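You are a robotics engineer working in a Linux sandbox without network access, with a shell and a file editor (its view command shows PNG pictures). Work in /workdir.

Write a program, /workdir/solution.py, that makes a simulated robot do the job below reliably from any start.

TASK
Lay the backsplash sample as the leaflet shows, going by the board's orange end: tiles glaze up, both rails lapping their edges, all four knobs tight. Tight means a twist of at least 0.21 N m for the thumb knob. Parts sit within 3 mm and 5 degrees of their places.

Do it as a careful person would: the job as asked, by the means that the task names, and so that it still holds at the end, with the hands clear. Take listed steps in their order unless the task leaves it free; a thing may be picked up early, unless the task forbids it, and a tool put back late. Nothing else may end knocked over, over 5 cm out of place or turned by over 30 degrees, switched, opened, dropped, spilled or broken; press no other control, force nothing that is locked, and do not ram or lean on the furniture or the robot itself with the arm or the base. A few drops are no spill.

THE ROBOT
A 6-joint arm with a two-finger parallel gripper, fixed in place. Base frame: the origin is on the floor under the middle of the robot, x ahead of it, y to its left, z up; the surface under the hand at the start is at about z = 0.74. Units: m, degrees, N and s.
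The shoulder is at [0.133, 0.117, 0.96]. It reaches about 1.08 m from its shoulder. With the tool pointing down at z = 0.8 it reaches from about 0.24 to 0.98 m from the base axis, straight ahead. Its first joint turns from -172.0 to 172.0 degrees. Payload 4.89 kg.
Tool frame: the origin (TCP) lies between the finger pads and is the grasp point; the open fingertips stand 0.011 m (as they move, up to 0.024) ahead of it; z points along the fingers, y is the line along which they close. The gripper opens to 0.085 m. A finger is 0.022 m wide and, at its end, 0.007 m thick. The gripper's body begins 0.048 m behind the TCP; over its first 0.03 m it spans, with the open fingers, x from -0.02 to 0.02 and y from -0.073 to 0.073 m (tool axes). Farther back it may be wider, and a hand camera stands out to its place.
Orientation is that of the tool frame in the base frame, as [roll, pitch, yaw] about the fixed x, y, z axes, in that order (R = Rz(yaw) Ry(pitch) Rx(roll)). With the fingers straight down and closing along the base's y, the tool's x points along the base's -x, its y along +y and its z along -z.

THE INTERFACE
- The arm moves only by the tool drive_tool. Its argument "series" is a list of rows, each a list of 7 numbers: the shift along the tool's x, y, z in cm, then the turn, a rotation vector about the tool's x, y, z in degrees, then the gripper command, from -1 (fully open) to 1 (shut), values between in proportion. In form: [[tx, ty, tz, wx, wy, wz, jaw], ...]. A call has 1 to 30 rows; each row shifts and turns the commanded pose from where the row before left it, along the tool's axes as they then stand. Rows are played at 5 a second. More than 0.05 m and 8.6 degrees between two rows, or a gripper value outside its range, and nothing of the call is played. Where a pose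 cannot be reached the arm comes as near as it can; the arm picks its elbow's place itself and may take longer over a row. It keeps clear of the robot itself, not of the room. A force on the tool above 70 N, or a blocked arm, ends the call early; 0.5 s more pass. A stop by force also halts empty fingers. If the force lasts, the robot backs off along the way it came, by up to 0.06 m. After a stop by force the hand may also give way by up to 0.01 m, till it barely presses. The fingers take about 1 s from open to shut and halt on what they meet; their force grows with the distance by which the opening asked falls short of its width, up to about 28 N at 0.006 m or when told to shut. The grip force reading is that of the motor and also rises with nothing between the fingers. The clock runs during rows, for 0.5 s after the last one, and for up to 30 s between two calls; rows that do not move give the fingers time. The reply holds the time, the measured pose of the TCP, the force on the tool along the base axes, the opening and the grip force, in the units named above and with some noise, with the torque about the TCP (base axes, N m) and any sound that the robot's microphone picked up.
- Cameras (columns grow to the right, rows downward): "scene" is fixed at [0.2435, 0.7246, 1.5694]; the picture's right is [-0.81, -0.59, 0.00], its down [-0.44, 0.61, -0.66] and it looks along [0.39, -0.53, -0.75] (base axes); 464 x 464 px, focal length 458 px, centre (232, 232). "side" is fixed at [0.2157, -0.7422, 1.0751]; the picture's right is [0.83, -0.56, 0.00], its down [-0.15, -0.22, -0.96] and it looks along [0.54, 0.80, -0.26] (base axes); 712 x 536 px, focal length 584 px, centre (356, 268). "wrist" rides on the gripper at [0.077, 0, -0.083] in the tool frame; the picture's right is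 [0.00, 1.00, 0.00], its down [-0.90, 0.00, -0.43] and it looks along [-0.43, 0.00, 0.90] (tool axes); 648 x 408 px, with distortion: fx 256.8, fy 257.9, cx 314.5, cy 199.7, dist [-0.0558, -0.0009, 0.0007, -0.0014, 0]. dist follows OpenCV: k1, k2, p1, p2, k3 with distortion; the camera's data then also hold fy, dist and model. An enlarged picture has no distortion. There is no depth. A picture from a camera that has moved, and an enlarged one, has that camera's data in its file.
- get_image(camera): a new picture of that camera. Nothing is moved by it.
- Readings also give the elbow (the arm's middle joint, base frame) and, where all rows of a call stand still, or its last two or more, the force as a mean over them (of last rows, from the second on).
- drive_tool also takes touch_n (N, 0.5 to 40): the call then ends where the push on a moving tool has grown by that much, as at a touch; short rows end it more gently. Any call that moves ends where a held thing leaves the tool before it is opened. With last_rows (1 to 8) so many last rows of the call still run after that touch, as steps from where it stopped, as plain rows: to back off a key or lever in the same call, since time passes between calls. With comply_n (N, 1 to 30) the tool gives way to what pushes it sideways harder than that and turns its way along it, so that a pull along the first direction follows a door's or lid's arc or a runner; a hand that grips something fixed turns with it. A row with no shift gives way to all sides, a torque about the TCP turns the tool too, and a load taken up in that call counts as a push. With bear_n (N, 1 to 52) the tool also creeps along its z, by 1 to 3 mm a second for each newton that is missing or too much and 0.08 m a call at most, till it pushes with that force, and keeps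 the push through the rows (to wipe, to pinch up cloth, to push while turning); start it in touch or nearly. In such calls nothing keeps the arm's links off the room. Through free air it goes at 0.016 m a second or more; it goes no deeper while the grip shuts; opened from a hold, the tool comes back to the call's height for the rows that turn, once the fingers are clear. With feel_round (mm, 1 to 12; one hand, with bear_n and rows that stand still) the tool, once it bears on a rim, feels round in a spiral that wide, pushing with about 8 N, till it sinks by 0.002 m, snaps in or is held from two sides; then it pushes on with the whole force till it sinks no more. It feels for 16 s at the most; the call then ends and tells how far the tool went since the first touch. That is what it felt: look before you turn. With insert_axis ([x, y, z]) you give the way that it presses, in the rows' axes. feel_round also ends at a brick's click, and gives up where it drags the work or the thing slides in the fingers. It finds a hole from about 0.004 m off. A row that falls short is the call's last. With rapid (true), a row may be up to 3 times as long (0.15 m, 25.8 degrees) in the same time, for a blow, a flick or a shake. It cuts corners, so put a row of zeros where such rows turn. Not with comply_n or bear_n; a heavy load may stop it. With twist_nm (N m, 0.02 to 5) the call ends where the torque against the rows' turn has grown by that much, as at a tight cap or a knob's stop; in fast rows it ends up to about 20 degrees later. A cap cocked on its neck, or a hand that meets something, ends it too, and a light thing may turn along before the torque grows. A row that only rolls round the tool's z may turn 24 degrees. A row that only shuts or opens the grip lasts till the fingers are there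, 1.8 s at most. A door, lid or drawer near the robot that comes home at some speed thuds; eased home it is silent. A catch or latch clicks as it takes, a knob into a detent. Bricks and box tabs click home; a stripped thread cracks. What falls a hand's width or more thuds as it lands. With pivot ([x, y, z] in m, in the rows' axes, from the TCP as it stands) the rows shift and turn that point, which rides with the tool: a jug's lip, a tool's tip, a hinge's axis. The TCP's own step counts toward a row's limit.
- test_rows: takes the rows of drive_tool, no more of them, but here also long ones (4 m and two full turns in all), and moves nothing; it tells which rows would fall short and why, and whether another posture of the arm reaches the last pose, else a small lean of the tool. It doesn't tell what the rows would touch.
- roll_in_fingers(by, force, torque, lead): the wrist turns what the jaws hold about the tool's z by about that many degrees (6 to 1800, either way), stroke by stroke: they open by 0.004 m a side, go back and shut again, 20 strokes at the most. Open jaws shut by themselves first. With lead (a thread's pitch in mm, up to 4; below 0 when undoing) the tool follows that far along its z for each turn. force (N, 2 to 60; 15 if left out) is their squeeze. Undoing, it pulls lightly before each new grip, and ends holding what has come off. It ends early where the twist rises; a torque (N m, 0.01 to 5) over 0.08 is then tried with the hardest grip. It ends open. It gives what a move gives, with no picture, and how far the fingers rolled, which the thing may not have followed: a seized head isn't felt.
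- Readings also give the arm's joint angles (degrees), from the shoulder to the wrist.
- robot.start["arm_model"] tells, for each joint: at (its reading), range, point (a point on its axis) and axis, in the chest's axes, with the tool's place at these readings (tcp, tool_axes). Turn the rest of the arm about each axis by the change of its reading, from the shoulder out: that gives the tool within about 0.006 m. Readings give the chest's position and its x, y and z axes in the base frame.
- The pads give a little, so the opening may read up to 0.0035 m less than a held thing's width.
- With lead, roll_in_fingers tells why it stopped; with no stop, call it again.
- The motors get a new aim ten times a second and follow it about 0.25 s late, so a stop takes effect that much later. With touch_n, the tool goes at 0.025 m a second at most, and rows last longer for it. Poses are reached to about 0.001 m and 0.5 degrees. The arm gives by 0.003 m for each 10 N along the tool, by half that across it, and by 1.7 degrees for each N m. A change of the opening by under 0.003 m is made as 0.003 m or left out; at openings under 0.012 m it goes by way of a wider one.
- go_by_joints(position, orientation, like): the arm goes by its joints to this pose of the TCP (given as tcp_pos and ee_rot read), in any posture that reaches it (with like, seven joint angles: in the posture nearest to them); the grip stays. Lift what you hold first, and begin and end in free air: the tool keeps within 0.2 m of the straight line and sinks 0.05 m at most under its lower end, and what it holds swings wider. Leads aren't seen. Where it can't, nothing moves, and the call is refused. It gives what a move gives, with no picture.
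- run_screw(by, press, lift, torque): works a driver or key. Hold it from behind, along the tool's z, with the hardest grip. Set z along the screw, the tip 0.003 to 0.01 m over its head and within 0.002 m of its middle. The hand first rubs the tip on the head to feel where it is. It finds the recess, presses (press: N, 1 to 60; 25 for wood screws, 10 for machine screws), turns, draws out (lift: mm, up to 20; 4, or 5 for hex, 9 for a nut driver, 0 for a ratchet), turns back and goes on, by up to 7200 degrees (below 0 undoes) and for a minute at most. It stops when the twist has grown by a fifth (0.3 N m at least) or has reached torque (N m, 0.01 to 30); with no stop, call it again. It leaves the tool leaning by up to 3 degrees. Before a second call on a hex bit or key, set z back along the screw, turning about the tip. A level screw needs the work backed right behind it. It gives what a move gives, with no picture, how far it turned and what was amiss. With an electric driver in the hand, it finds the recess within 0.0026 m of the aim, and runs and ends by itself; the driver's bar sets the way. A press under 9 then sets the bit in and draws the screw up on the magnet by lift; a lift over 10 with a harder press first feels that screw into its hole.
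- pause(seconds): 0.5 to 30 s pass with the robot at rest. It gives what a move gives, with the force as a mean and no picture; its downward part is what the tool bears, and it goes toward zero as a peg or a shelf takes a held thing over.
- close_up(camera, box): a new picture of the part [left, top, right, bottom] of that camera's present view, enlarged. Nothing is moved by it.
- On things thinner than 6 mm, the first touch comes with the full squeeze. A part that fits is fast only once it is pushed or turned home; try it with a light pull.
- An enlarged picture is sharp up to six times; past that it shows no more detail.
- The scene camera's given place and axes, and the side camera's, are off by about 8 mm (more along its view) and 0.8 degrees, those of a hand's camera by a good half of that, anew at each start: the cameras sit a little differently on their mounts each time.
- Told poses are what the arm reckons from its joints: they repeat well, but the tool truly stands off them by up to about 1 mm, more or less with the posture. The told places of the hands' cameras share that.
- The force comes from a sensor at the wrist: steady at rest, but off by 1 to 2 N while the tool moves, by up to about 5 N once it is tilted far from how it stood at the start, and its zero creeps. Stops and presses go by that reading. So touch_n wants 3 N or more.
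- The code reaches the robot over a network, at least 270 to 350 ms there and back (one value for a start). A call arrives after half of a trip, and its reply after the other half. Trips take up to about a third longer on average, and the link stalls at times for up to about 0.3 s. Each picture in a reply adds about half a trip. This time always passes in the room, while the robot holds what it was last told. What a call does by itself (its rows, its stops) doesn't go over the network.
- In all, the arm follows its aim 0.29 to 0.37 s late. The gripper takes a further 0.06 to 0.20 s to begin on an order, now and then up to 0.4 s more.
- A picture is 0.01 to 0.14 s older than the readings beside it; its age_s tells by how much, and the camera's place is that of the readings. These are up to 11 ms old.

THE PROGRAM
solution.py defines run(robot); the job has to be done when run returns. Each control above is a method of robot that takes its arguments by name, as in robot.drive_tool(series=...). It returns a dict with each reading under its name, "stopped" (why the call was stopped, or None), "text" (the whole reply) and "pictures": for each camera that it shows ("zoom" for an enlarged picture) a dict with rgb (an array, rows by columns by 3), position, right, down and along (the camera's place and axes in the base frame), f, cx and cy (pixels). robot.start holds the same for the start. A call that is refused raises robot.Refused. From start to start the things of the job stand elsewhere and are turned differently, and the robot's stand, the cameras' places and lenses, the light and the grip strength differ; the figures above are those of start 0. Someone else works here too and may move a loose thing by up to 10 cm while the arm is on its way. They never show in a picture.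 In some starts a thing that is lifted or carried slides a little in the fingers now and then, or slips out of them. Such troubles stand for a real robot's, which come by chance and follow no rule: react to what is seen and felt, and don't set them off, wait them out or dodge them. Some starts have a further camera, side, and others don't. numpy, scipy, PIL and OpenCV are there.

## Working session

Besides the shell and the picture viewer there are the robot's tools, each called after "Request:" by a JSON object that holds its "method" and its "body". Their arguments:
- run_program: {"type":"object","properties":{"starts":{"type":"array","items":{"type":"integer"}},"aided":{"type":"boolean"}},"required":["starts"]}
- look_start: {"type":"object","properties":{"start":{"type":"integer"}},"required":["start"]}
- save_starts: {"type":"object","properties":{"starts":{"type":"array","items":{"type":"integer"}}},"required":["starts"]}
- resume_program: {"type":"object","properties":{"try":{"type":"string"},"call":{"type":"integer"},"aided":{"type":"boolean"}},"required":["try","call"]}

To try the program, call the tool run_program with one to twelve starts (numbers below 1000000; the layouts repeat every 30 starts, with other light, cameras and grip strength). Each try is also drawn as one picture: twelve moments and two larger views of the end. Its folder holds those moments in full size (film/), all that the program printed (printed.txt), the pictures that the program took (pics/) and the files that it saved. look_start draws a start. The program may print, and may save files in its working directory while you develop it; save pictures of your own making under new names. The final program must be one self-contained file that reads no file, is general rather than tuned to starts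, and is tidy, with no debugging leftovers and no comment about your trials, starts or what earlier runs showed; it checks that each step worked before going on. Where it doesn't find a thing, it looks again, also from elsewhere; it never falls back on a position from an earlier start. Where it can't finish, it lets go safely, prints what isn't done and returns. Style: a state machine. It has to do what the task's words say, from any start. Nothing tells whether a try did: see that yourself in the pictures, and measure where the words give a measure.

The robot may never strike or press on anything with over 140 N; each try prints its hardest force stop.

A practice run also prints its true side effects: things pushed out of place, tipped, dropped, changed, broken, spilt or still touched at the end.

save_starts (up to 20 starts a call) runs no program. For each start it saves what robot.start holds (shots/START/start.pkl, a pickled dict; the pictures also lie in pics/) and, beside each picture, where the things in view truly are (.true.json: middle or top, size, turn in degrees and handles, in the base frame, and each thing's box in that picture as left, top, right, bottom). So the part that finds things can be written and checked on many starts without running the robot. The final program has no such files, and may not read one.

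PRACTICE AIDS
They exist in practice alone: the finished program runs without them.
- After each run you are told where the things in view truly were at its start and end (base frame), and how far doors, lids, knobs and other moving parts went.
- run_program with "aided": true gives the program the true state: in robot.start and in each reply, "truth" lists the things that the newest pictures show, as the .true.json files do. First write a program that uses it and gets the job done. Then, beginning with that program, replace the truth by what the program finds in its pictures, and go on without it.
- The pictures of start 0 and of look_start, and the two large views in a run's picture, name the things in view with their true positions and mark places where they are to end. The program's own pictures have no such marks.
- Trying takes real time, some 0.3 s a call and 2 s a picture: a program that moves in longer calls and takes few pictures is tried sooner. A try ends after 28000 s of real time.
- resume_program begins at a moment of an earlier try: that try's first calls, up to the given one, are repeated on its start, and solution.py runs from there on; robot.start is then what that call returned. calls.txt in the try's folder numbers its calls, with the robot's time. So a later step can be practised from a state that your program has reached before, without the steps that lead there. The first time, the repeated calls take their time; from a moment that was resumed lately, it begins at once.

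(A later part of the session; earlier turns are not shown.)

View /tmp/m.png

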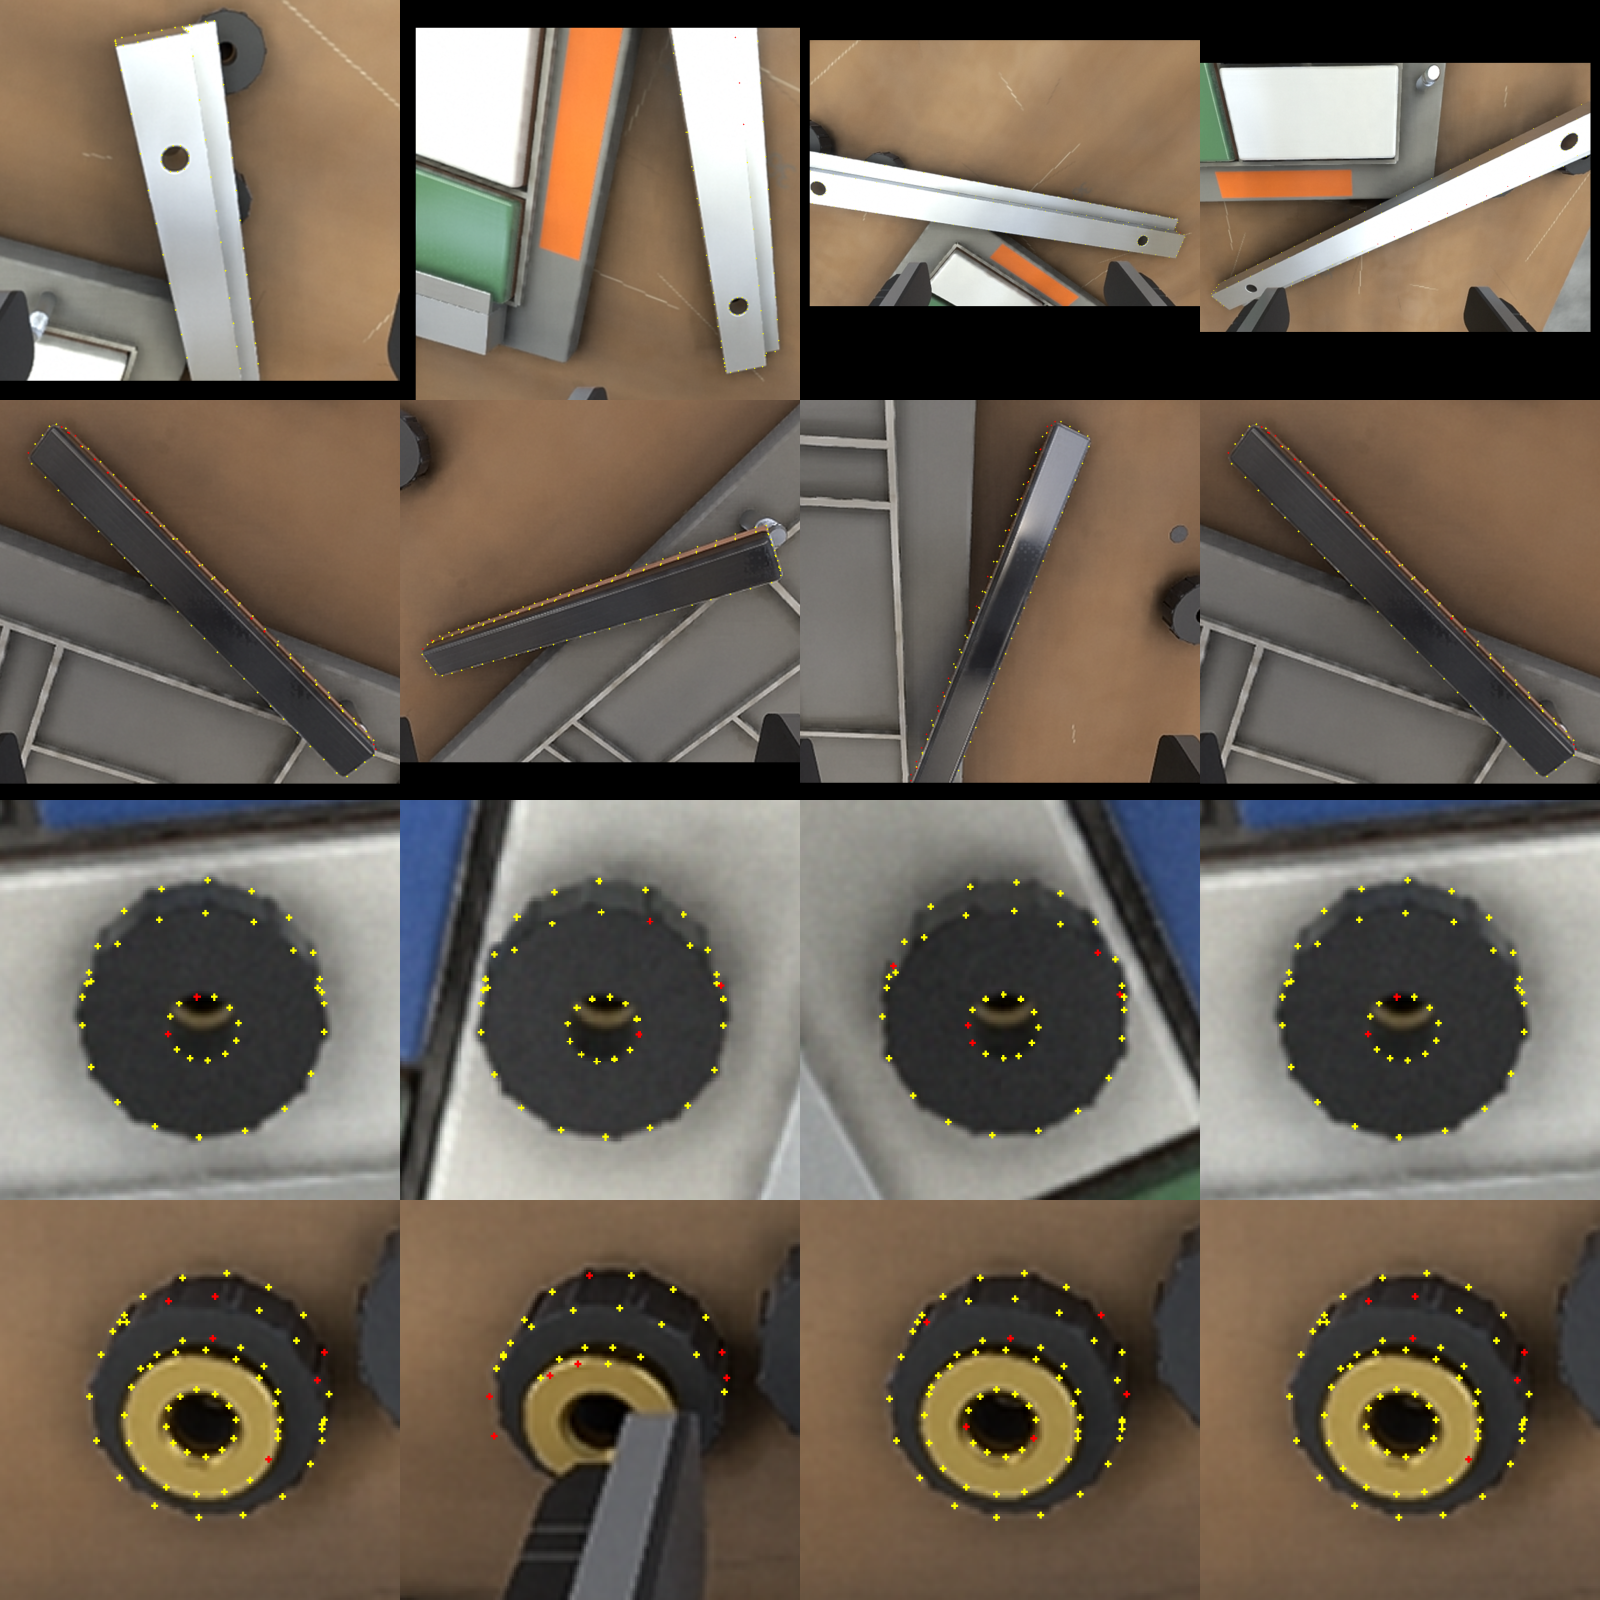

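```bash
cd /workdir && wc -l src/*.py && cat src/a_head.py src/b_vision.py
```

```text
  259 src/a_head.py
  340 src/b_vision.py
  163 src/c_map.py
  171 src/d_arm.py
  195 src/e_table.py
  177 src/f_hand.py
  419 src/g_job.py
 1724 total
"""Lays the backsplash sample: tiles into their pockets, rails over the studs, knobs tight.

The work is a state machine (class Job). Everything is found with the wrist camera: a survey from
above maps the table, and edge fits in close pictures give the poses that are gripped and laid.
Lengths are in metres and angles in degrees, in the base frame unless a name says otherwise.
"""
import itertools
from collections import Counter, namedtuple

import cv2
import numpy as np
from scipy.ndimage import gaussian_filter1d
from scipy.spatial.transform import Rotation

# ---------------------------------------------------------------------------------------------
# The kit. The board's frame lies on its floor, in the middle of the ribs; x points away from the
# orange end. A part's frame lies in the middle of its top; x runs along it, a rail's lip is at +y.
# ---------------------------------------------------------------------------------------------

TABLE_Z = 0.740
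BOARD_X, BOARD_Y, BOARD_THICK, BOARD_ROUND = (-0.2028, 0.1828), 0.112, 0.020, 0.001
ORANGE_X = -0.190
RIB_WIDTH, RIB_HEIGHT = 0.003, 0.004
RIBS = [((-0.1755, y), (0.1755, y)) for y in (-0.0825, 0.0825)] + [
    ((side * x0, y0), (side * x1, y1)) for side in (-1, 1) for x0, y0, x1, y1 in (
        (0.0105, -0.0825, 0.0105, 0.0825), (0.1755, -0.0825, 0.1755, 0.0825),
        (0.0655, -0.0275, 0.0655, 0.0825), (0.1205, -0.0825, 0.1205, 0.0275),
        (0.0655, 0.0275, 0.1755, 0.0275), (0.0105, -0.0275, 0.1205, -0.0275))]
STUDS = [(x, y) for y in (-0.0975, 0.0975) for x in (-0.130, 0.130)]
STUD_RADIUS, STUD_HEIGHT = 0.004, 0.028

SIZE = {"liner": (0.160, 0.016, 0.013), "blue": (0.050, 0.050, 0.013),
        "green": (0.105, 0.050, 0.013), "white": (0.105, 0.050, 0.013),
        "rail": (0.340, 0.034, 0.017), "knob": (0.0295, 0.0295, 0.017)}
TILES = ("liner", "blue", "green", "white")
SAME_AFTER = {"knob": 15, "blue": 90, "liner": 180, "green": 180, "white": 180, "rail": 360}  # turns
GLAZE_DEPTH, GLAZE_ROUND = 0.008, 0.0025
RAIL_HOLES, RAIL_HOLE_RADIUS = ((-0.130, -0.0055), (0.130, -0.0055)), 0.005
RAIL_LIP_WIDTH, RAIL_LIP_THICK = 0.011, 0.004
KNOB_BORE_RADIUS, KNOB_COLLAR_RADIUS, KNOB_GRIP_HEIGHT = 0.0042, 0.0095, 0.012

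# The leaflet's steps, in its order: what goes where on the board, and how it is turned.
Slot = namedtuple("Slot", "kind x y angle")
SLOTS = [Slot("liner", 0.0, 0.0, 90), Slot("blue", -0.093, 0.0, 0), Slot("blue", 0.093, 0.0, 0),
         Slot("green", -0.1205, 0.055, 0), Slot("green", -0.0655, -0.055, 0),
         Slot("green", 0.038, 0.0275, 90), Slot("green", 0.148, -0.0275, 90),
         Slot("white", -0.038, 0.0275, 90), Slot("white", -0.148, -0.0275, 90),
         Slot("white", 0.1205, 0.055, 0), Slot("white", 0.0655, -0.055, 0),
         Slot("rail", 0.0, 0.092, 180), Slot("rail", 0.0, -0.092, 0),
         *[Slot("knob", x, y, 0) for x, y in STUDS]]

LEAFLET_HALF_WIDTH, LEAFLET_DEPTH, LEAFLET_HEIGHT, LEAFLET_SLOPE = 0.21, 0.18, 0.27, 62


class Trouble(Exception):
    """A step went otherwise than planned; the job looks at the table afresh."""


# ---------------------------------------------------------------------------------------------
# Geometry
# ---------------------------------------------------------------------------------------------

UP = np.array([0.0, 0.0, 1.0])
FAN = np.stack([np.cos(np.radians(np.arange(0, 360, 0.5))),
                np.sin(np.radians(np.arange(0, 360, 0.5)))], axis=1)


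def rotation(vector):
    return Rotation.from_rotvec(vector, degrees=True).as_matrix()


def rotation_vector(matrix):
    return Rotation.from_matrix(matrix).as_rotvec(degrees=True)


def about_z(angle):
    return rotation([0.0, 0.0, angle])


def heading(angle):
    return about_z(angle)[:, 0]


def angle_of(vector):
    return float(np.degrees(np.arctan2(vector[1], vector[0])))


def wrap(angle, period=360):
    return (angle + period / 2) % period - period / 2


def unit(vectors):
    return vectors / np.maximum(np.linalg.norm(vectors, axis=-1, keepdims=True), 1e-12)


def lattice(*axes):
    return np.array(list(itertools.product(*axes)), float)


def ring(radius, z, count=24):
    return np.column_stack([radius * FAN[::len(FAN) // count], np.full(count, z)])


def gap(moving, fixed, shifts=((0.0, 0.0),), swept=False):
    """Distance in plan between two convex point sets, for each shift (or sweep) of the first."""
    room = (FAN @ fixed[:, :2].T).min(axis=1) - (FAN @ moving[:, :2].T).max(axis=1)
    advance = np.asarray(shifts)[:, :2] @ FAN.T
    return (room - (np.maximum(advance, 0) if swept else advance)).max(axis=1)


class Frame:
    """A rigid pose: origin p and axes R."""

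    def __init__(self, p, R):
        self.p, self.R = np.array(p, float), np.array(R, float)

    def __matmul__(self, other):
        return Frame(self.outer(other.p), self.R @ other.R)

    def inverse(self):
        return Frame(-self.R.T @ self.p, self.R.T)

    def outer(self, points):
        return np.asarray(points) @ self.R.T + self.p

    def inner(self, points):
        return (np.asarray(points) - self.p) @ self.R

    def nudged(self, shift, turn=(0.0, 0.0, 0.0)):
        """The frame shifted along and turned about its own axes."""
        return self @ Frame(shift, rotation(turn))

    @property
    def angle(self):
        return angle_of(self.R[:, 0])

    @property
    def slant(self):
        return float(np.degrees(np.arccos(min(1.0, abs(self.R[2, 2])))))


def level(x, y, z, angle=0.0):
    return Frame([x, y, z], about_z(angle))


def body_of(kind):
    """Corner points of a part, in its own frame."""
    length, width, height = SIZE[kind]
    if kind == "knob":
        return np.vstack([ring(width / 2, z) for z in (0.0, -height)])
    return lattice((-length / 2, length / 2), (-width / 2, width / 2), (0.0, -height))


def attitude_of(up):
    """Axes, in a part's frame, of the face that looks most nearly this way: z out of it, x along it."""
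    axis = np.argmax(abs(up))
    normal, along = np.sign(up[axis]) * np.eye(3)[axis], np.eye(3)[2 if axis == 0 else 0]
    return np.column_stack([along, np.cross(normal, along), normal])


def upper_face(kind, attitude):
    """Frame and size of the block that the fingers can grip of a part lying in this attitude."""
    length, width, height = SIZE[kind]
    lip = RAIL_LIP_WIDTH if kind == "rail" and attitude[2, 2] < 1 else 0.0
    block = lattice((-length / 2, length / 2), (-width / 2, width / 2 - lip),
                    (0.0, -KNOB_GRIP_HEIGHT if kind == "knob" else -height)) @ attitude
    return Frame(attitude @ [*block.mean(axis=0)[:2], block[:, 2].max()], attitude), np.ptp(block, axis=0)


class Part:
    def __init__(self, kind, frame):
        self.kind, self.frame = kind, frame
        self.measured = False  # whether the frame is known well enough to grip the part

    @property
    def body(self):
        return self.frame.outer(body_of(self.kind))

    @property
    def attitude(self):
        return attitude_of(self.frame.R[2])

    @property
    def upright(self):
        return self.attitude[2, 2] > 0

    @property
    def on_end(self):
        return self.attitude[0, 2] != 0

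    @property
    def top(self):
        return self.frame @ upper_face(self.kind, self.attitude)[0]


def resting(kind, attitude, x, y, floor, angle):
    """A part that lies in an attitude on a level floor, with the middle of its upper face at x, y."""
    frame = level(x, y, 0.0, angle) @ upper_face(kind, attitude)[0].inverse()
    return Part(kind, Frame(frame.p + (floor - frame.outer(body_of(kind))[:, 2].min()) * UP, frame.R))


def seat_of(slot):
    """The pose of a laid part in the board's frame."""
    under = SIZE["rail"][2] if slot.kind == "knob" else 0.0
    return level(slot.x, slot.y, under + SIZE[slot.kind][2], slot.angle)


BOARD_BODY = lattice(BOARD_X, (-BOARD_Y, BOARD_Y), (0.0, -BOARD_THICK))
STUD_BODIES = [np.vstack([ring(STUD_RADIUS, z, 8) for z in (0.0, STUD_HEIGHT)]) + [x, y, 0.0]
               for x, y in STUDS]
LEAFLET_BODY = np.vstack([
    lattice((0.0, LEAFLET_DEPTH), (-LEAFLET_HALF_WIDTH, LEAFLET_HALF_WIDTH), (0.0,)),
    lattice((LEAFLET_HEIGHT / np.tan(np.radians(LEAFLET_SLOPE)), LEAFLET_DEPTH),
            (-LEAFLET_HALF_WIDTH, LEAFLET_HALF_WIDTH), (LEAFLET_HEIGHT,))])


def leaflet_distance(leaflet, points):
    """How far the nearest point is from the leaflet's stand (frame: middle of its foot, x back)."""
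    x, y, z = leaflet.inner(points).T
    slope = np.radians(LEAFLET_SLOPE)
    return float(np.max([z * np.cos(slope) - x * np.sin(slope), x - LEAFLET_DEPTH,
                         abs(y) - LEAFLET_HALF_WIDTH, z - LEAFLET_HEIGHT], axis=0).min())


# ---------------------------------------------------------------------------------------------
# The hand's shape, in the tool's frame
# ---------------------------------------------------------------------------------------------

WIDE_OPEN = 0.085
FINGER_HALF_WIDTH, PAD_THICK, FINGER_THICK = 0.011, 0.007, 0.014


def tip_ahead(opening):
    """How far the fingertips stand ahead of the TCP."""
    return float(np.interp(opening, [0.0, 0.0172, 0.0304, 0.0512, 0.0685, 0.0853],
                           [0.0239, 0.0242, 0.0233, 0.0206, 0.0166, 0.0107]))


def finger_bodies(opening):
    inner, tip, across = opening / 2, tip_ahead(opening), (-FINGER_HALF_WIDTH, FINGER_HALF_WIDTH)
    finger = np.vstack([lattice(across, (inner, inner + PAD_THICK), (tip,)),
                        lattice(across, (inner, inner + FINGER_THICK), (tip - 0.003, tip - 0.04))])
    return [finger, finger * [1, -1, 1]]


def gripper_bodies(opening):
    inner, tip = opening / 2, tip_ahead(opening)
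    link = np.vstack([lattice((-0.02, 0.02), (inner, inner + 0.033), (tip - 0.040,)),
                      lattice((-0.02, 0.02), (0.009, 0.073), (-0.072,))])
    palm = lattice((-0.02, 0.02), (-0.04, 0.04), (-0.047, -0.072))
    return [*finger_bodies(opening), link, link * [1, -1, 1], palm]


CAMERA_AND_WRIST = np.vstack([lattice((0.055, 0.11), (-0.025, 0.025), (-0.06, -0.125)),
                              lattice((-0.065,), (-0.025, 0.025), (-0.095, -0.15)),
                              *[ring(0.048, z, 12) for z in (-0.08, -0.13, -0.18)],
                              *[ring(0.065, z, 12) for z in (-0.21, -0.26, -0.31)]])


# ---------------------------------------------------------------------------------------------
# Pictures and edge fits
# ---------------------------------------------------------------------------------------------

Edges = namedtuple("Edges", "points along outward step weight")
Found = namedtuple("Found", "points across offsets weight strength slack")
Fit = namedtuple("Fit", "frame support")
Piece = namedtuple("Piece", "normals offsets rounding warm points along faces weight")

# The colour step to be expected across an edge, going outward, as weights on light, warmth and green.
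ANY_STEP, DARKER, BRIGHTER = (0.0, 0.0, 0.0), (-2.0, 0.0, 0.0), (2.0, 0.0, 0.0)
REDDER, WARMER = (0.0, 0.8, -0.7), (0.0, 1.0, 0.0)
BLOOM = 0.0002  # by this much a shiny edge seems to stand out
EDGE_NOISE = 0.00015
LYING = (0.006, 0.006, 1e-5, 1e-3, 1e-3, 8.0)  # how far a fit may stray: on the level, or in all ways
ANYHOW = (0.006, 0.006, 0.006, 8.0, 8.0, 8.0)
CONVINCING = 0.7
COLOUR_AXES = np.array([[0.2, 0.2, 0.2], [1.0, 0.0, -1.0], [-0.6, 1.2, -0.6]], np.float32)


def light_and_hue(rgb):
    """Light, warmth and green of colours; the latter two hardly change with shade."""
    hue = 130 * np.log(rgb + 20) @ COLOUR_AXES[1:].T
    return np.concatenate([rgb @ COLOUR_AXES[:1].T, hue], axis=-1)


class View:
    """A wrist picture, with the tool's pose and the camera's mount correction."""

    def __init__(self, picture, tool, opening, mount):
        self.rgb = picture["rgb"].astype(np.float32)
        axes = np.stack([picture["right"], picture["down"], picture["along"]], axis=1)
        self.told = Frame(picture["position"], Rotation.from_matrix(axes).as_matrix())
        self.focal, self.centre = picture["f"], np.array([picture["cx"], picture["cy"]]) - 0.5
        self.tool, self.opening = tool, opening
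        self.remount(mount)

    def remount(self, mount):
        self.eye = self.told @ mount

    def project(self, points):
        local = self.eye.inner(points)
        pixels = local[..., :2] / np.maximum(local[..., 2:], 1e-3) * self.focal + self.centre
        return np.clip(pixels, -2e4, 2e4).astype(np.float32)

    def sample(self, points, image=None):
        image = self.rgb if image is None else image
        return cv2.remap(image, self.project(points), None, cv2.INTER_LINEAR)

    def clear_mask(self, bodies=(), hand_margin=0.0015):
        """1 where neither the gripper nor one of the bodies is in the way."""
        mask = np.ones(self.rgb.shape[:2], np.float32)
        hand = [self.tool.outer(body) for body in gripper_bodies(self.opening)]
        for group, margin in ((hand, int(hand_margin / 0.1 * self.focal)), (bodies, 1)):
            for body in group:
                hull = cv2.convexHull(np.round(self.project(body)).astype(np.int32))
                cv2.fillConvexPoly(mask, hull, 0)
                cv2.polylines(mask, [hull], True, 0, 2 * margin + 1)
        return mask


def straight_edge(start, end, outward, step, weight=1.0, pitch=0.003):
    start, end = np.asarray(start, float), np.asarray(end, float)
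    count = max(2, int(np.linalg.norm(end - start) / pitch))
    return Edges(np.linspace(start, end, count), *[np.tile(value, (count, 1)) for value in
                                                   (unit(end - start), outward, step)],
                 np.full(count, weight / count))


def round_edge(centre, radius, step, weight=1.0, count=36):
    outward = ring(1.0, 0.0, count)
    return Edges(centre + radius * outward, np.cross(UP, outward), outward,
                 np.tile(step, (count, 1)), np.full(count, weight / count))


def joined(tables):
    return type(tables[0])(*[np.concatenate(column) for column in zip(*tables)])


def chosen(edges, keep):
    return Edges(*[column[keep] for column in edges])


def block_edges(xs, ys, eye, rounding, depth, far_step, near_step, near_weight, inset):
    """Outline of a block: the top's rounded edge where a side is hidden, else a line on the side."""
    edges = []
    corners = np.array([(xs[0], ys[0], 0), (xs[1], ys[0], 0), (xs[1], ys[1], 0), (xs[0], ys[1], 0)])
    for start, end in zip(corners, np.roll(corners, -1, axis=0)):
        along = unit(end - start)
        outward = np.cross(along, UP)
        beyond = (eye - start) @ outward
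        if beyond > 0.1 * eye[2]:
            shift, step, weight = -depth * UP - 0.25 * rounding * outward, near_step, near_weight
        else:
            grazing = unit(eye[2] * outward - beyond * UP)
            shift, step, weight = rounding * (grazing - outward - UP), far_step, 1.0
        edges.append(straight_edge(start + inset * along + shift, end - inset * along + shift,
                                   outward, step, weight))
    return edges


def part_edges(kind, eye):
    """The edges of a part that show from the eye, all in the part's frame."""
    length, width, _ = SIZE[kind]
    bloom = BLOOM if kind in ("liner", "white", "rail") else 0.0
    xs, ys = [(-size / 2 - bloom, size / 2 + bloom) for size in (length, width)]
    if kind in TILES:
        clay_shows = 0.02 if kind == "liner" else 0.4  # in shade, clay is as dark as the black glaze
        return joined(block_edges(xs, ys, eye, GLAZE_ROUND, GLAZE_DEPTH, ANY_STEP, REDDER, clay_shows, 0.003))
    if kind == "rail":
        holes = [round_edge([x, y, 0.0], RAIL_HOLE_RADIUS - BLOOM, BRIGHTER, 2.0) for x, y in RAIL_HOLES]
        return joined(block_edges(xs, ys, eye, 0.0, 0.0, ANY_STEP, ANY_STEP, 0.5, 0.002) + holes)
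    rim = round_edge(np.zeros(3), width / 2, BRIGHTER, 2.0, 72)
    facing = rim.outward @ eye > width / 2
    rim.points[facing, 2] = -KNOB_GRIP_HEIGHT
    rim.weight[facing] *= 0.3
    return joined([rim, round_edge(np.zeros(3), KNOB_BORE_RADIUS, ANY_STEP, 2.0)])


def prism(outline, top, bottom, rounding=0.0, warm=False):
    """A convex piece of a part: its faces, and points along its edges with the two faces at each."""
    upper, lower = [np.column_stack([outline[:, :2], np.full(len(outline), z)]) for z in (top, bottom)]
    ahead = np.roll(upper, -1, axis=0) - upper
    sides, rows = unit(np.cross(ahead, UP)), []
    for i, side in enumerate(sides):
        for start, span, other in ((upper[i], ahead[i], UP), (lower[i], ahead[i], -UP),
                                   (upper[i], lower[i] - upper[i], sides[i - 1])):
            length = np.linalg.norm(span)
            count = int(np.clip(length / 0.004, 1, 24))
            rows += [(start + (k + 0.5) / count * span, span / length, (side, other), length ** 0.7 / count)
                     for k in range(count)]
    return Piece(np.vstack([sides, UP, -UP]), np.append(np.sum(sides * upper, axis=1), [top, -bottom]),
                 rounding, warm, *map(np.array, zip(*rows)))


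def pieces_of(kind):
    """A part as convex pieces; clay and brass are warm in colour."""
    length, width, height = SIZE[kind]
    if kind == "knob":
        return [prism(ring(width / 2, 0.0, 16), 0.0, -KNOB_GRIP_HEIGHT),
                prism(ring(KNOB_COLLAR_RADIUS, 0.0, 16), -KNOB_GRIP_HEIGHT, -height, warm=True)]
    outline = np.array([(-1, -1), (1, -1), (1, 1), (-1, 1)]) * [length / 2, width / 2]
    if kind == "rail":
        crease = width / 2 - RAIL_LIP_WIDTH
        return [prism(np.minimum(outline, [length, crease]), 0.0, -height),
                prism(np.maximum(outline, [-length, crease]), 0.0, -RAIL_LIP_THICK)]
    return [prism(outline, 0.0, -GLAZE_DEPTH, GLAZE_ROUND / 2), prism(outline, -GLAZE_DEPTH, -height, warm=True)]


PIECES = {kind: pieces_of(kind) for kind in SIZE}


def in_sight(points, eye, piece):
    """For each point, whether its line to the eye passes the piece by."""
    room, speed = piece.offsets - points @ piece.normals.T, unit(eye - points) @ piece.normals.T
    meets = room / np.where(speed == 0, 1e-9, speed)
    enters = np.where(speed < 0, meets, 0.0).max(axis=1).clip(0)
    return np.where(speed >= 0, meets, np.inf).min(axis=1) < enters + 0.0005


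def solid_edges(kind, eye):
    """The edges of a part that show from an eye on any side of it, in the part's frame."""
    edges = []
    for piece, other in itertools.permutations(PIECES[kind]):
        rays, corner = unit(eye - piece.points), piece.faces.sum(axis=1)
        facing = (np.einsum("nc,nfc->nf", rays, piece.faces) > 0).sum(axis=1)
        outward = unit(np.cross(piece.along, rays))
        outward *= np.sign(np.sum(outward * corner, axis=1, keepdims=True))
        crease = (facing == 2) & (np.linalg.norm(corner, axis=1) < 1.5) & (piece.rounding == 0)
        edges.append(chosen(Edges(piece.points + piece.rounding * (outward - corner), piece.along, outward,
                                  np.zeros_like(outward), piece.weight * np.where(crease, 0.3, 1.0)),
                            ((facing == 1) | crease) & in_sight(piece.points, eye, other)))
    holes, radius = {"rail": (RAIL_HOLES, RAIL_HOLE_RADIUS), "knob": ([(0, 0)], KNOB_BORE_RADIUS)}.get(kind, ([], 0))
    z = 0.0 if eye[2] > 0 else -SIZE[kind][2]
    return joined(edges + [round_edge([x, y, z], radius, ANY_STEP, 0.1, 12) for x, y in holes
                           if abs(unit(eye - [x, y, z])[2]) > 0.4])


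def board_edges(eye):
    """The ribs' edges and the board's outline as they show from the eye, in the board's frame."""
    edges = block_edges(BOARD_X, (-BOARD_Y, BOARD_Y), eye, BOARD_ROUND, BOARD_THICK,
                        WARMER, WARMER, 0.2, 0.01)
    edges = [chosen(edge, (edge.points[:, 0] > ORANGE_X) | (abs(edge.points[:, 1]) > 0.06)) for edge in edges]
    for start, end in RIBS:
        start, end = np.array([*start, RIB_HEIGHT]), np.array([*end, RIB_HEIGHT])
        along = unit(end - start)
        for outward in (np.cross(along, UP), np.cross(UP, along)):
            hidden_side = (eye - start) @ outward < RIB_WIDTH / 2
            shift = outward * RIB_WIDTH / 2
            edges.append(straight_edge(start + 0.005 * along + shift, end - 0.005 * along + shift,
                                       outward, DARKER, 1.0 if hidden_side else 0.3, 0.004))
    return joined(edges)


def measure_edges(view, mask, frame, edges, reach):
    """Seeks each visible edge point across its edge, up to reach from where the frame puts it."""
    points, along = frame.outer(edges.points), edges.along @ frame.R.T
    across = unit(np.cross(along, points - view.eye.p))
    across *= np.sign(np.sum(across * (edges.outward @ frame.R.T), axis=1, keepdims=True))
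    nearby = points[:, None] + np.array([-0.001, 0.0, 0.001])[:, None] * across[:, None]
    seen = view.sample(nearby, mask).min(axis=1) > 0.99
    if not seen.any():
        return Found(points[seen], across[seen], *np.zeros((4, 0)))
    points, along, across, edges = points[seen], along[seen], across[seen], chosen(edges, seen)

    distance = view.eye.inner(points)[:, 2]
    pitch = float(np.median(distance)) / view.focal / 2
    half = int(reach / pitch) + 2
    offsets = np.arange(-half - 5, half + 6) * pitch
    probes = points[:, None] + offsets[:, None] * across[:, None]
    profile = np.mean([view.sample(probes + k * pitch * along[:, None]) for k in (-2, 0, 2)], axis=0)
    slope = gaussian_filter1d(light_and_hue(profile), 1.8, axis=1, order=1)[:, 5:-5]
    response = np.where(edges.step.any(axis=1)[:, None], np.einsum("nsc,nc->ns", slope, edges.step),
                        np.linalg.norm(slope, axis=2))
    response *= view.sample(probes[:, 5:-5], mask) > 0.99
    before, middle, after = response[:, :-2], response[:, 1:-1], response[:, 2:]
    offsets = offsets[6:-6]
    peaks = middle * ((middle >= before) & (middle > after))
    rows, best = np.arange(len(points)), np.argmax(peaks * np.exp(-0.5 * (offsets / reach) ** 2), axis=1)
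    before, middle, after = before[rows, best], middle[rows, best], after[rows, best]
    found = offsets[best] + pitch * np.clip(
        0.5 * (after - before) / np.maximum(2 * middle - before - after, 1e-6), -1, 1)
    return Found(points, across, found, edges.weight, np.clip((peaks[rows, best] - 0.7) / 1.5, 0, 1),
                 np.clip(distance / 0.13, 1.0, 1.7))


def motion_rows(frame, found):
    """How a shift and a turn of the frame move the edge points across their edges."""
    across = found.across @ frame.R
    return np.hstack([across, np.radians(np.cross(frame.inner(found.points), across))])


def robust_step(rows, found, spread, drift, scale):
    """Least-squares step that sheds outliers; spread and drift are the prior's width and offset."""
    step = np.zeros(rows.shape[1])
    for tolerance in scale * np.array([1.0, 0.7, 0.5, 0.4, 0.4]):
        misfit = (found.offsets - rows @ step) / (tolerance * found.slack)
        trust = found.weight * found.strength / (1 + misfit ** 2) ** 2 / (EDGE_NOISE * found.slack) ** 2
        step = np.linalg.solve(rows.T @ (trust[:, None] * rows) + np.diag(1 / spread ** 2),
                               rows.T @ (trust * found.offsets) - drift / spread ** 2)
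    in_place = (found.strength > 0.1) & (abs(found.offsets - rows @ step) < 0.0006 * found.slack)
    return step, float(np.average(in_place, weights=found.weight))


def fit_edges(views, model, guess, spread, reach, covers=()):
    """Fits a model's pose to its edges in the views.

    spread says how far the pose may stray from the guess, along and about each of its axes.
    The fit's support is the share of the visible edges that were found in their place.
    """
    masks = [view.clear_mask(covers) for view in views]
    frame, spread = guess, np.array(spread, float)
    for span in (reach, reach, (reach + 0.0012) / 2, (reach + 0.0036) / 4, 0.0012, 0.0012):
        found = joined([measure_edges(view, mask, frame, model(frame.inner(view.eye.p)), span)
                        for view, mask in zip(views, masks)])
        if len(found.points) < 10:
            return Fit(guess, 0.0)
        moved = guess.inverse() @ frame
        step, support = robust_step(motion_rows(frame, found), found, spread,
                                    np.concatenate([moved.p, rotation_vector(moved.R)]), span)
        frame = frame.nudged(step[:3], step[3:])
    return Fit(frame, support)


def fit_part(views, kind, guess, spread, reach, covers=()):
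    """Fits a part's pose; the spread is along and about the axes of its upper face."""
    part = Part(kind, guess)
    edges_of = part_edges if part.upright else solid_edges
    spread = (np.reshape(spread, (2, 3)) @ abs(part.attitude).T).ravel()
    return fit_edges(views, lambda eye: edges_of(kind, eye), guess, spread, reach, covers)


def best_fit(views, part, spread, covers):
    """The best of the fits that start from several turns of a roughly known part."""
    turns = {"knob": (0,), "rail": (0, 180), "blue": (0, 15, -15)}.get(part.kind, (0, 5, -5))
    fits = [fit_part(views, part.kind, part.frame.nudged(np.zeros(3), turn * UP), spread, reach, covers)
            for turn in turns for reach in (0.005, 0.011)]
    return max([fit_part(views, part.kind, fit.frame, spread, 0.003, covers) for fit in fits],
               key=lambda fit: fit.support)


def right_way_up(views, kind, frame):
    """The share of a part's visible surface that is warm or not, as it should be in this pose."""
    agrees = []
    for view, (piece, other) in itertools.product(views, itertools.permutations(PIECES[kind])):
        eye = frame.inner(view.eye.p)
        points = (piece.points[:, None] - 0.002 * piece.faces[:, ::-1]).reshape(-1, 3)
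        shown = np.sum(unit(eye - points) * piece.faces.reshape(-1, 3), axis=1) > 0.5
        points = frame.outer(points[shown & in_sight(points, eye, other)])[None]
        if points.size:
            red, green, blue = view.sample(points)[view.sample(points, view.clear_mask()) > 0.99].T
            agrees += list((red - blue > 0.12 * (red + green + blue)) == piece.warm)
    return float(np.mean(agrees)) if agrees else 0.0


def search_pose(views, part, table_z):
    """The best fit near a roughly known place, with the part on any face, at any height and slant."""
    kind, place, fits = part.kind, part.top, []
    ways = [(UP, 0), (-UP, 0)] + {
        "knob": [(heading(0), turn) for turn in range(0, 360, 45)], "liner": [(heading(90), 0), (heading(90), 180)],
        "rail": [(UP, 180), (-UP, 180), (heading(90), 0), (heading(90), 180)]}.get(kind, [])
    tilts = [np.zeros(3)] + [side * min(20, 2 / size) * axis for side in (1, -1)
                             for size, axis in zip(SIZE[kind], np.eye(3)[1::-1]) if size > 0.04]
    for (up, turn), rise, tilt in itertools.product(ways, np.arange(0, 0.05, 0.011), tilts):
        guess = resting(kind, attitude_of(up), *place.p[:2], table_z + rise, place.angle + turn)
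        frame = guess.top.nudged(np.zeros(3), tilt) @ guess.top.inverse() @ guess.frame
        fits.append(fit_edges(views, lambda eye: solid_edges(kind, eye), frame, ANYHOW, 0.009))
    fits = [fit_edges(views, lambda eye: solid_edges(kind, eye), fit.frame, ANYHOW, reach)
            for fit in sorted(fits, key=lambda fit: -fit.support)[:12] for reach in (0.003, 0.006)]
    return max((Fit(fit.frame, fit.support * right_way_up(views, kind, fit.frame)) for fit in fits
                if fit.frame.outer(body_of(kind))[:, 2].min() > table_z - 0.004),
               key=lambda fit: fit.support, default=Fit(part.frame, 0.0))


def has_colour(views, kind, frame):
    """Whether a tile's top has the colour of its kind; highlights may whiten much of it."""
    if kind not in ("blue", "green", "white"):
        return True
    face = frame.outer(lattice(*[np.linspace(-0.45, 0.45, 12) * size for size in SIZE[kind][:2]], (0.0,)))[None]
    red, green, blue = np.vstack([view.sample(face)[view.sample(face, view.clear_mask()) > 0.99] for view in views]).T
    shares = {"blue": np.mean(blue > 1.25 * red), "green": np.mean((green > 1.12 * red) & (green > 1.08 * blue))}
    return shares[kind] > 0.1 if kind in shares else max(shares.values()) < 0.1


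def fit_mount(views, board, mount):
    """Fits the board's pose and the camera's mount together, to views from several sides."""
    spread = np.array([0.01, 0.01, 1e-6, 1e-4, 1e-4, 2.0, 0.01, 0.01, 0.01, 1.0, 1.0, 1.0])
    for span in (0.016, 0.012, 0.008, 0.004, 0.002, 0.0012, 0.0012):
        finds, rows = [], []
        for view in views:
            view.remount(mount)
            mask = view.clear_mask([board.outer(stud) for stud in STUD_BODIES])
            finds.append(measure_edges(view, mask, board, board_edges(board.inner(view.eye.p)), span))
            rows.append(np.hstack([motion_rows(board, finds[-1]), -motion_rows(view.eye, finds[-1])]))
        drift = np.concatenate([np.zeros(6), mount.p, rotation_vector(mount.R)])
        step, support = robust_step(np.vstack(rows), joined(finds), spread, drift, span)
        board, mount = board.nudged(step[:3], step[3:6]), mount.nudged(step[6:9], step[9:])
    return Fit(board, support), mount
```

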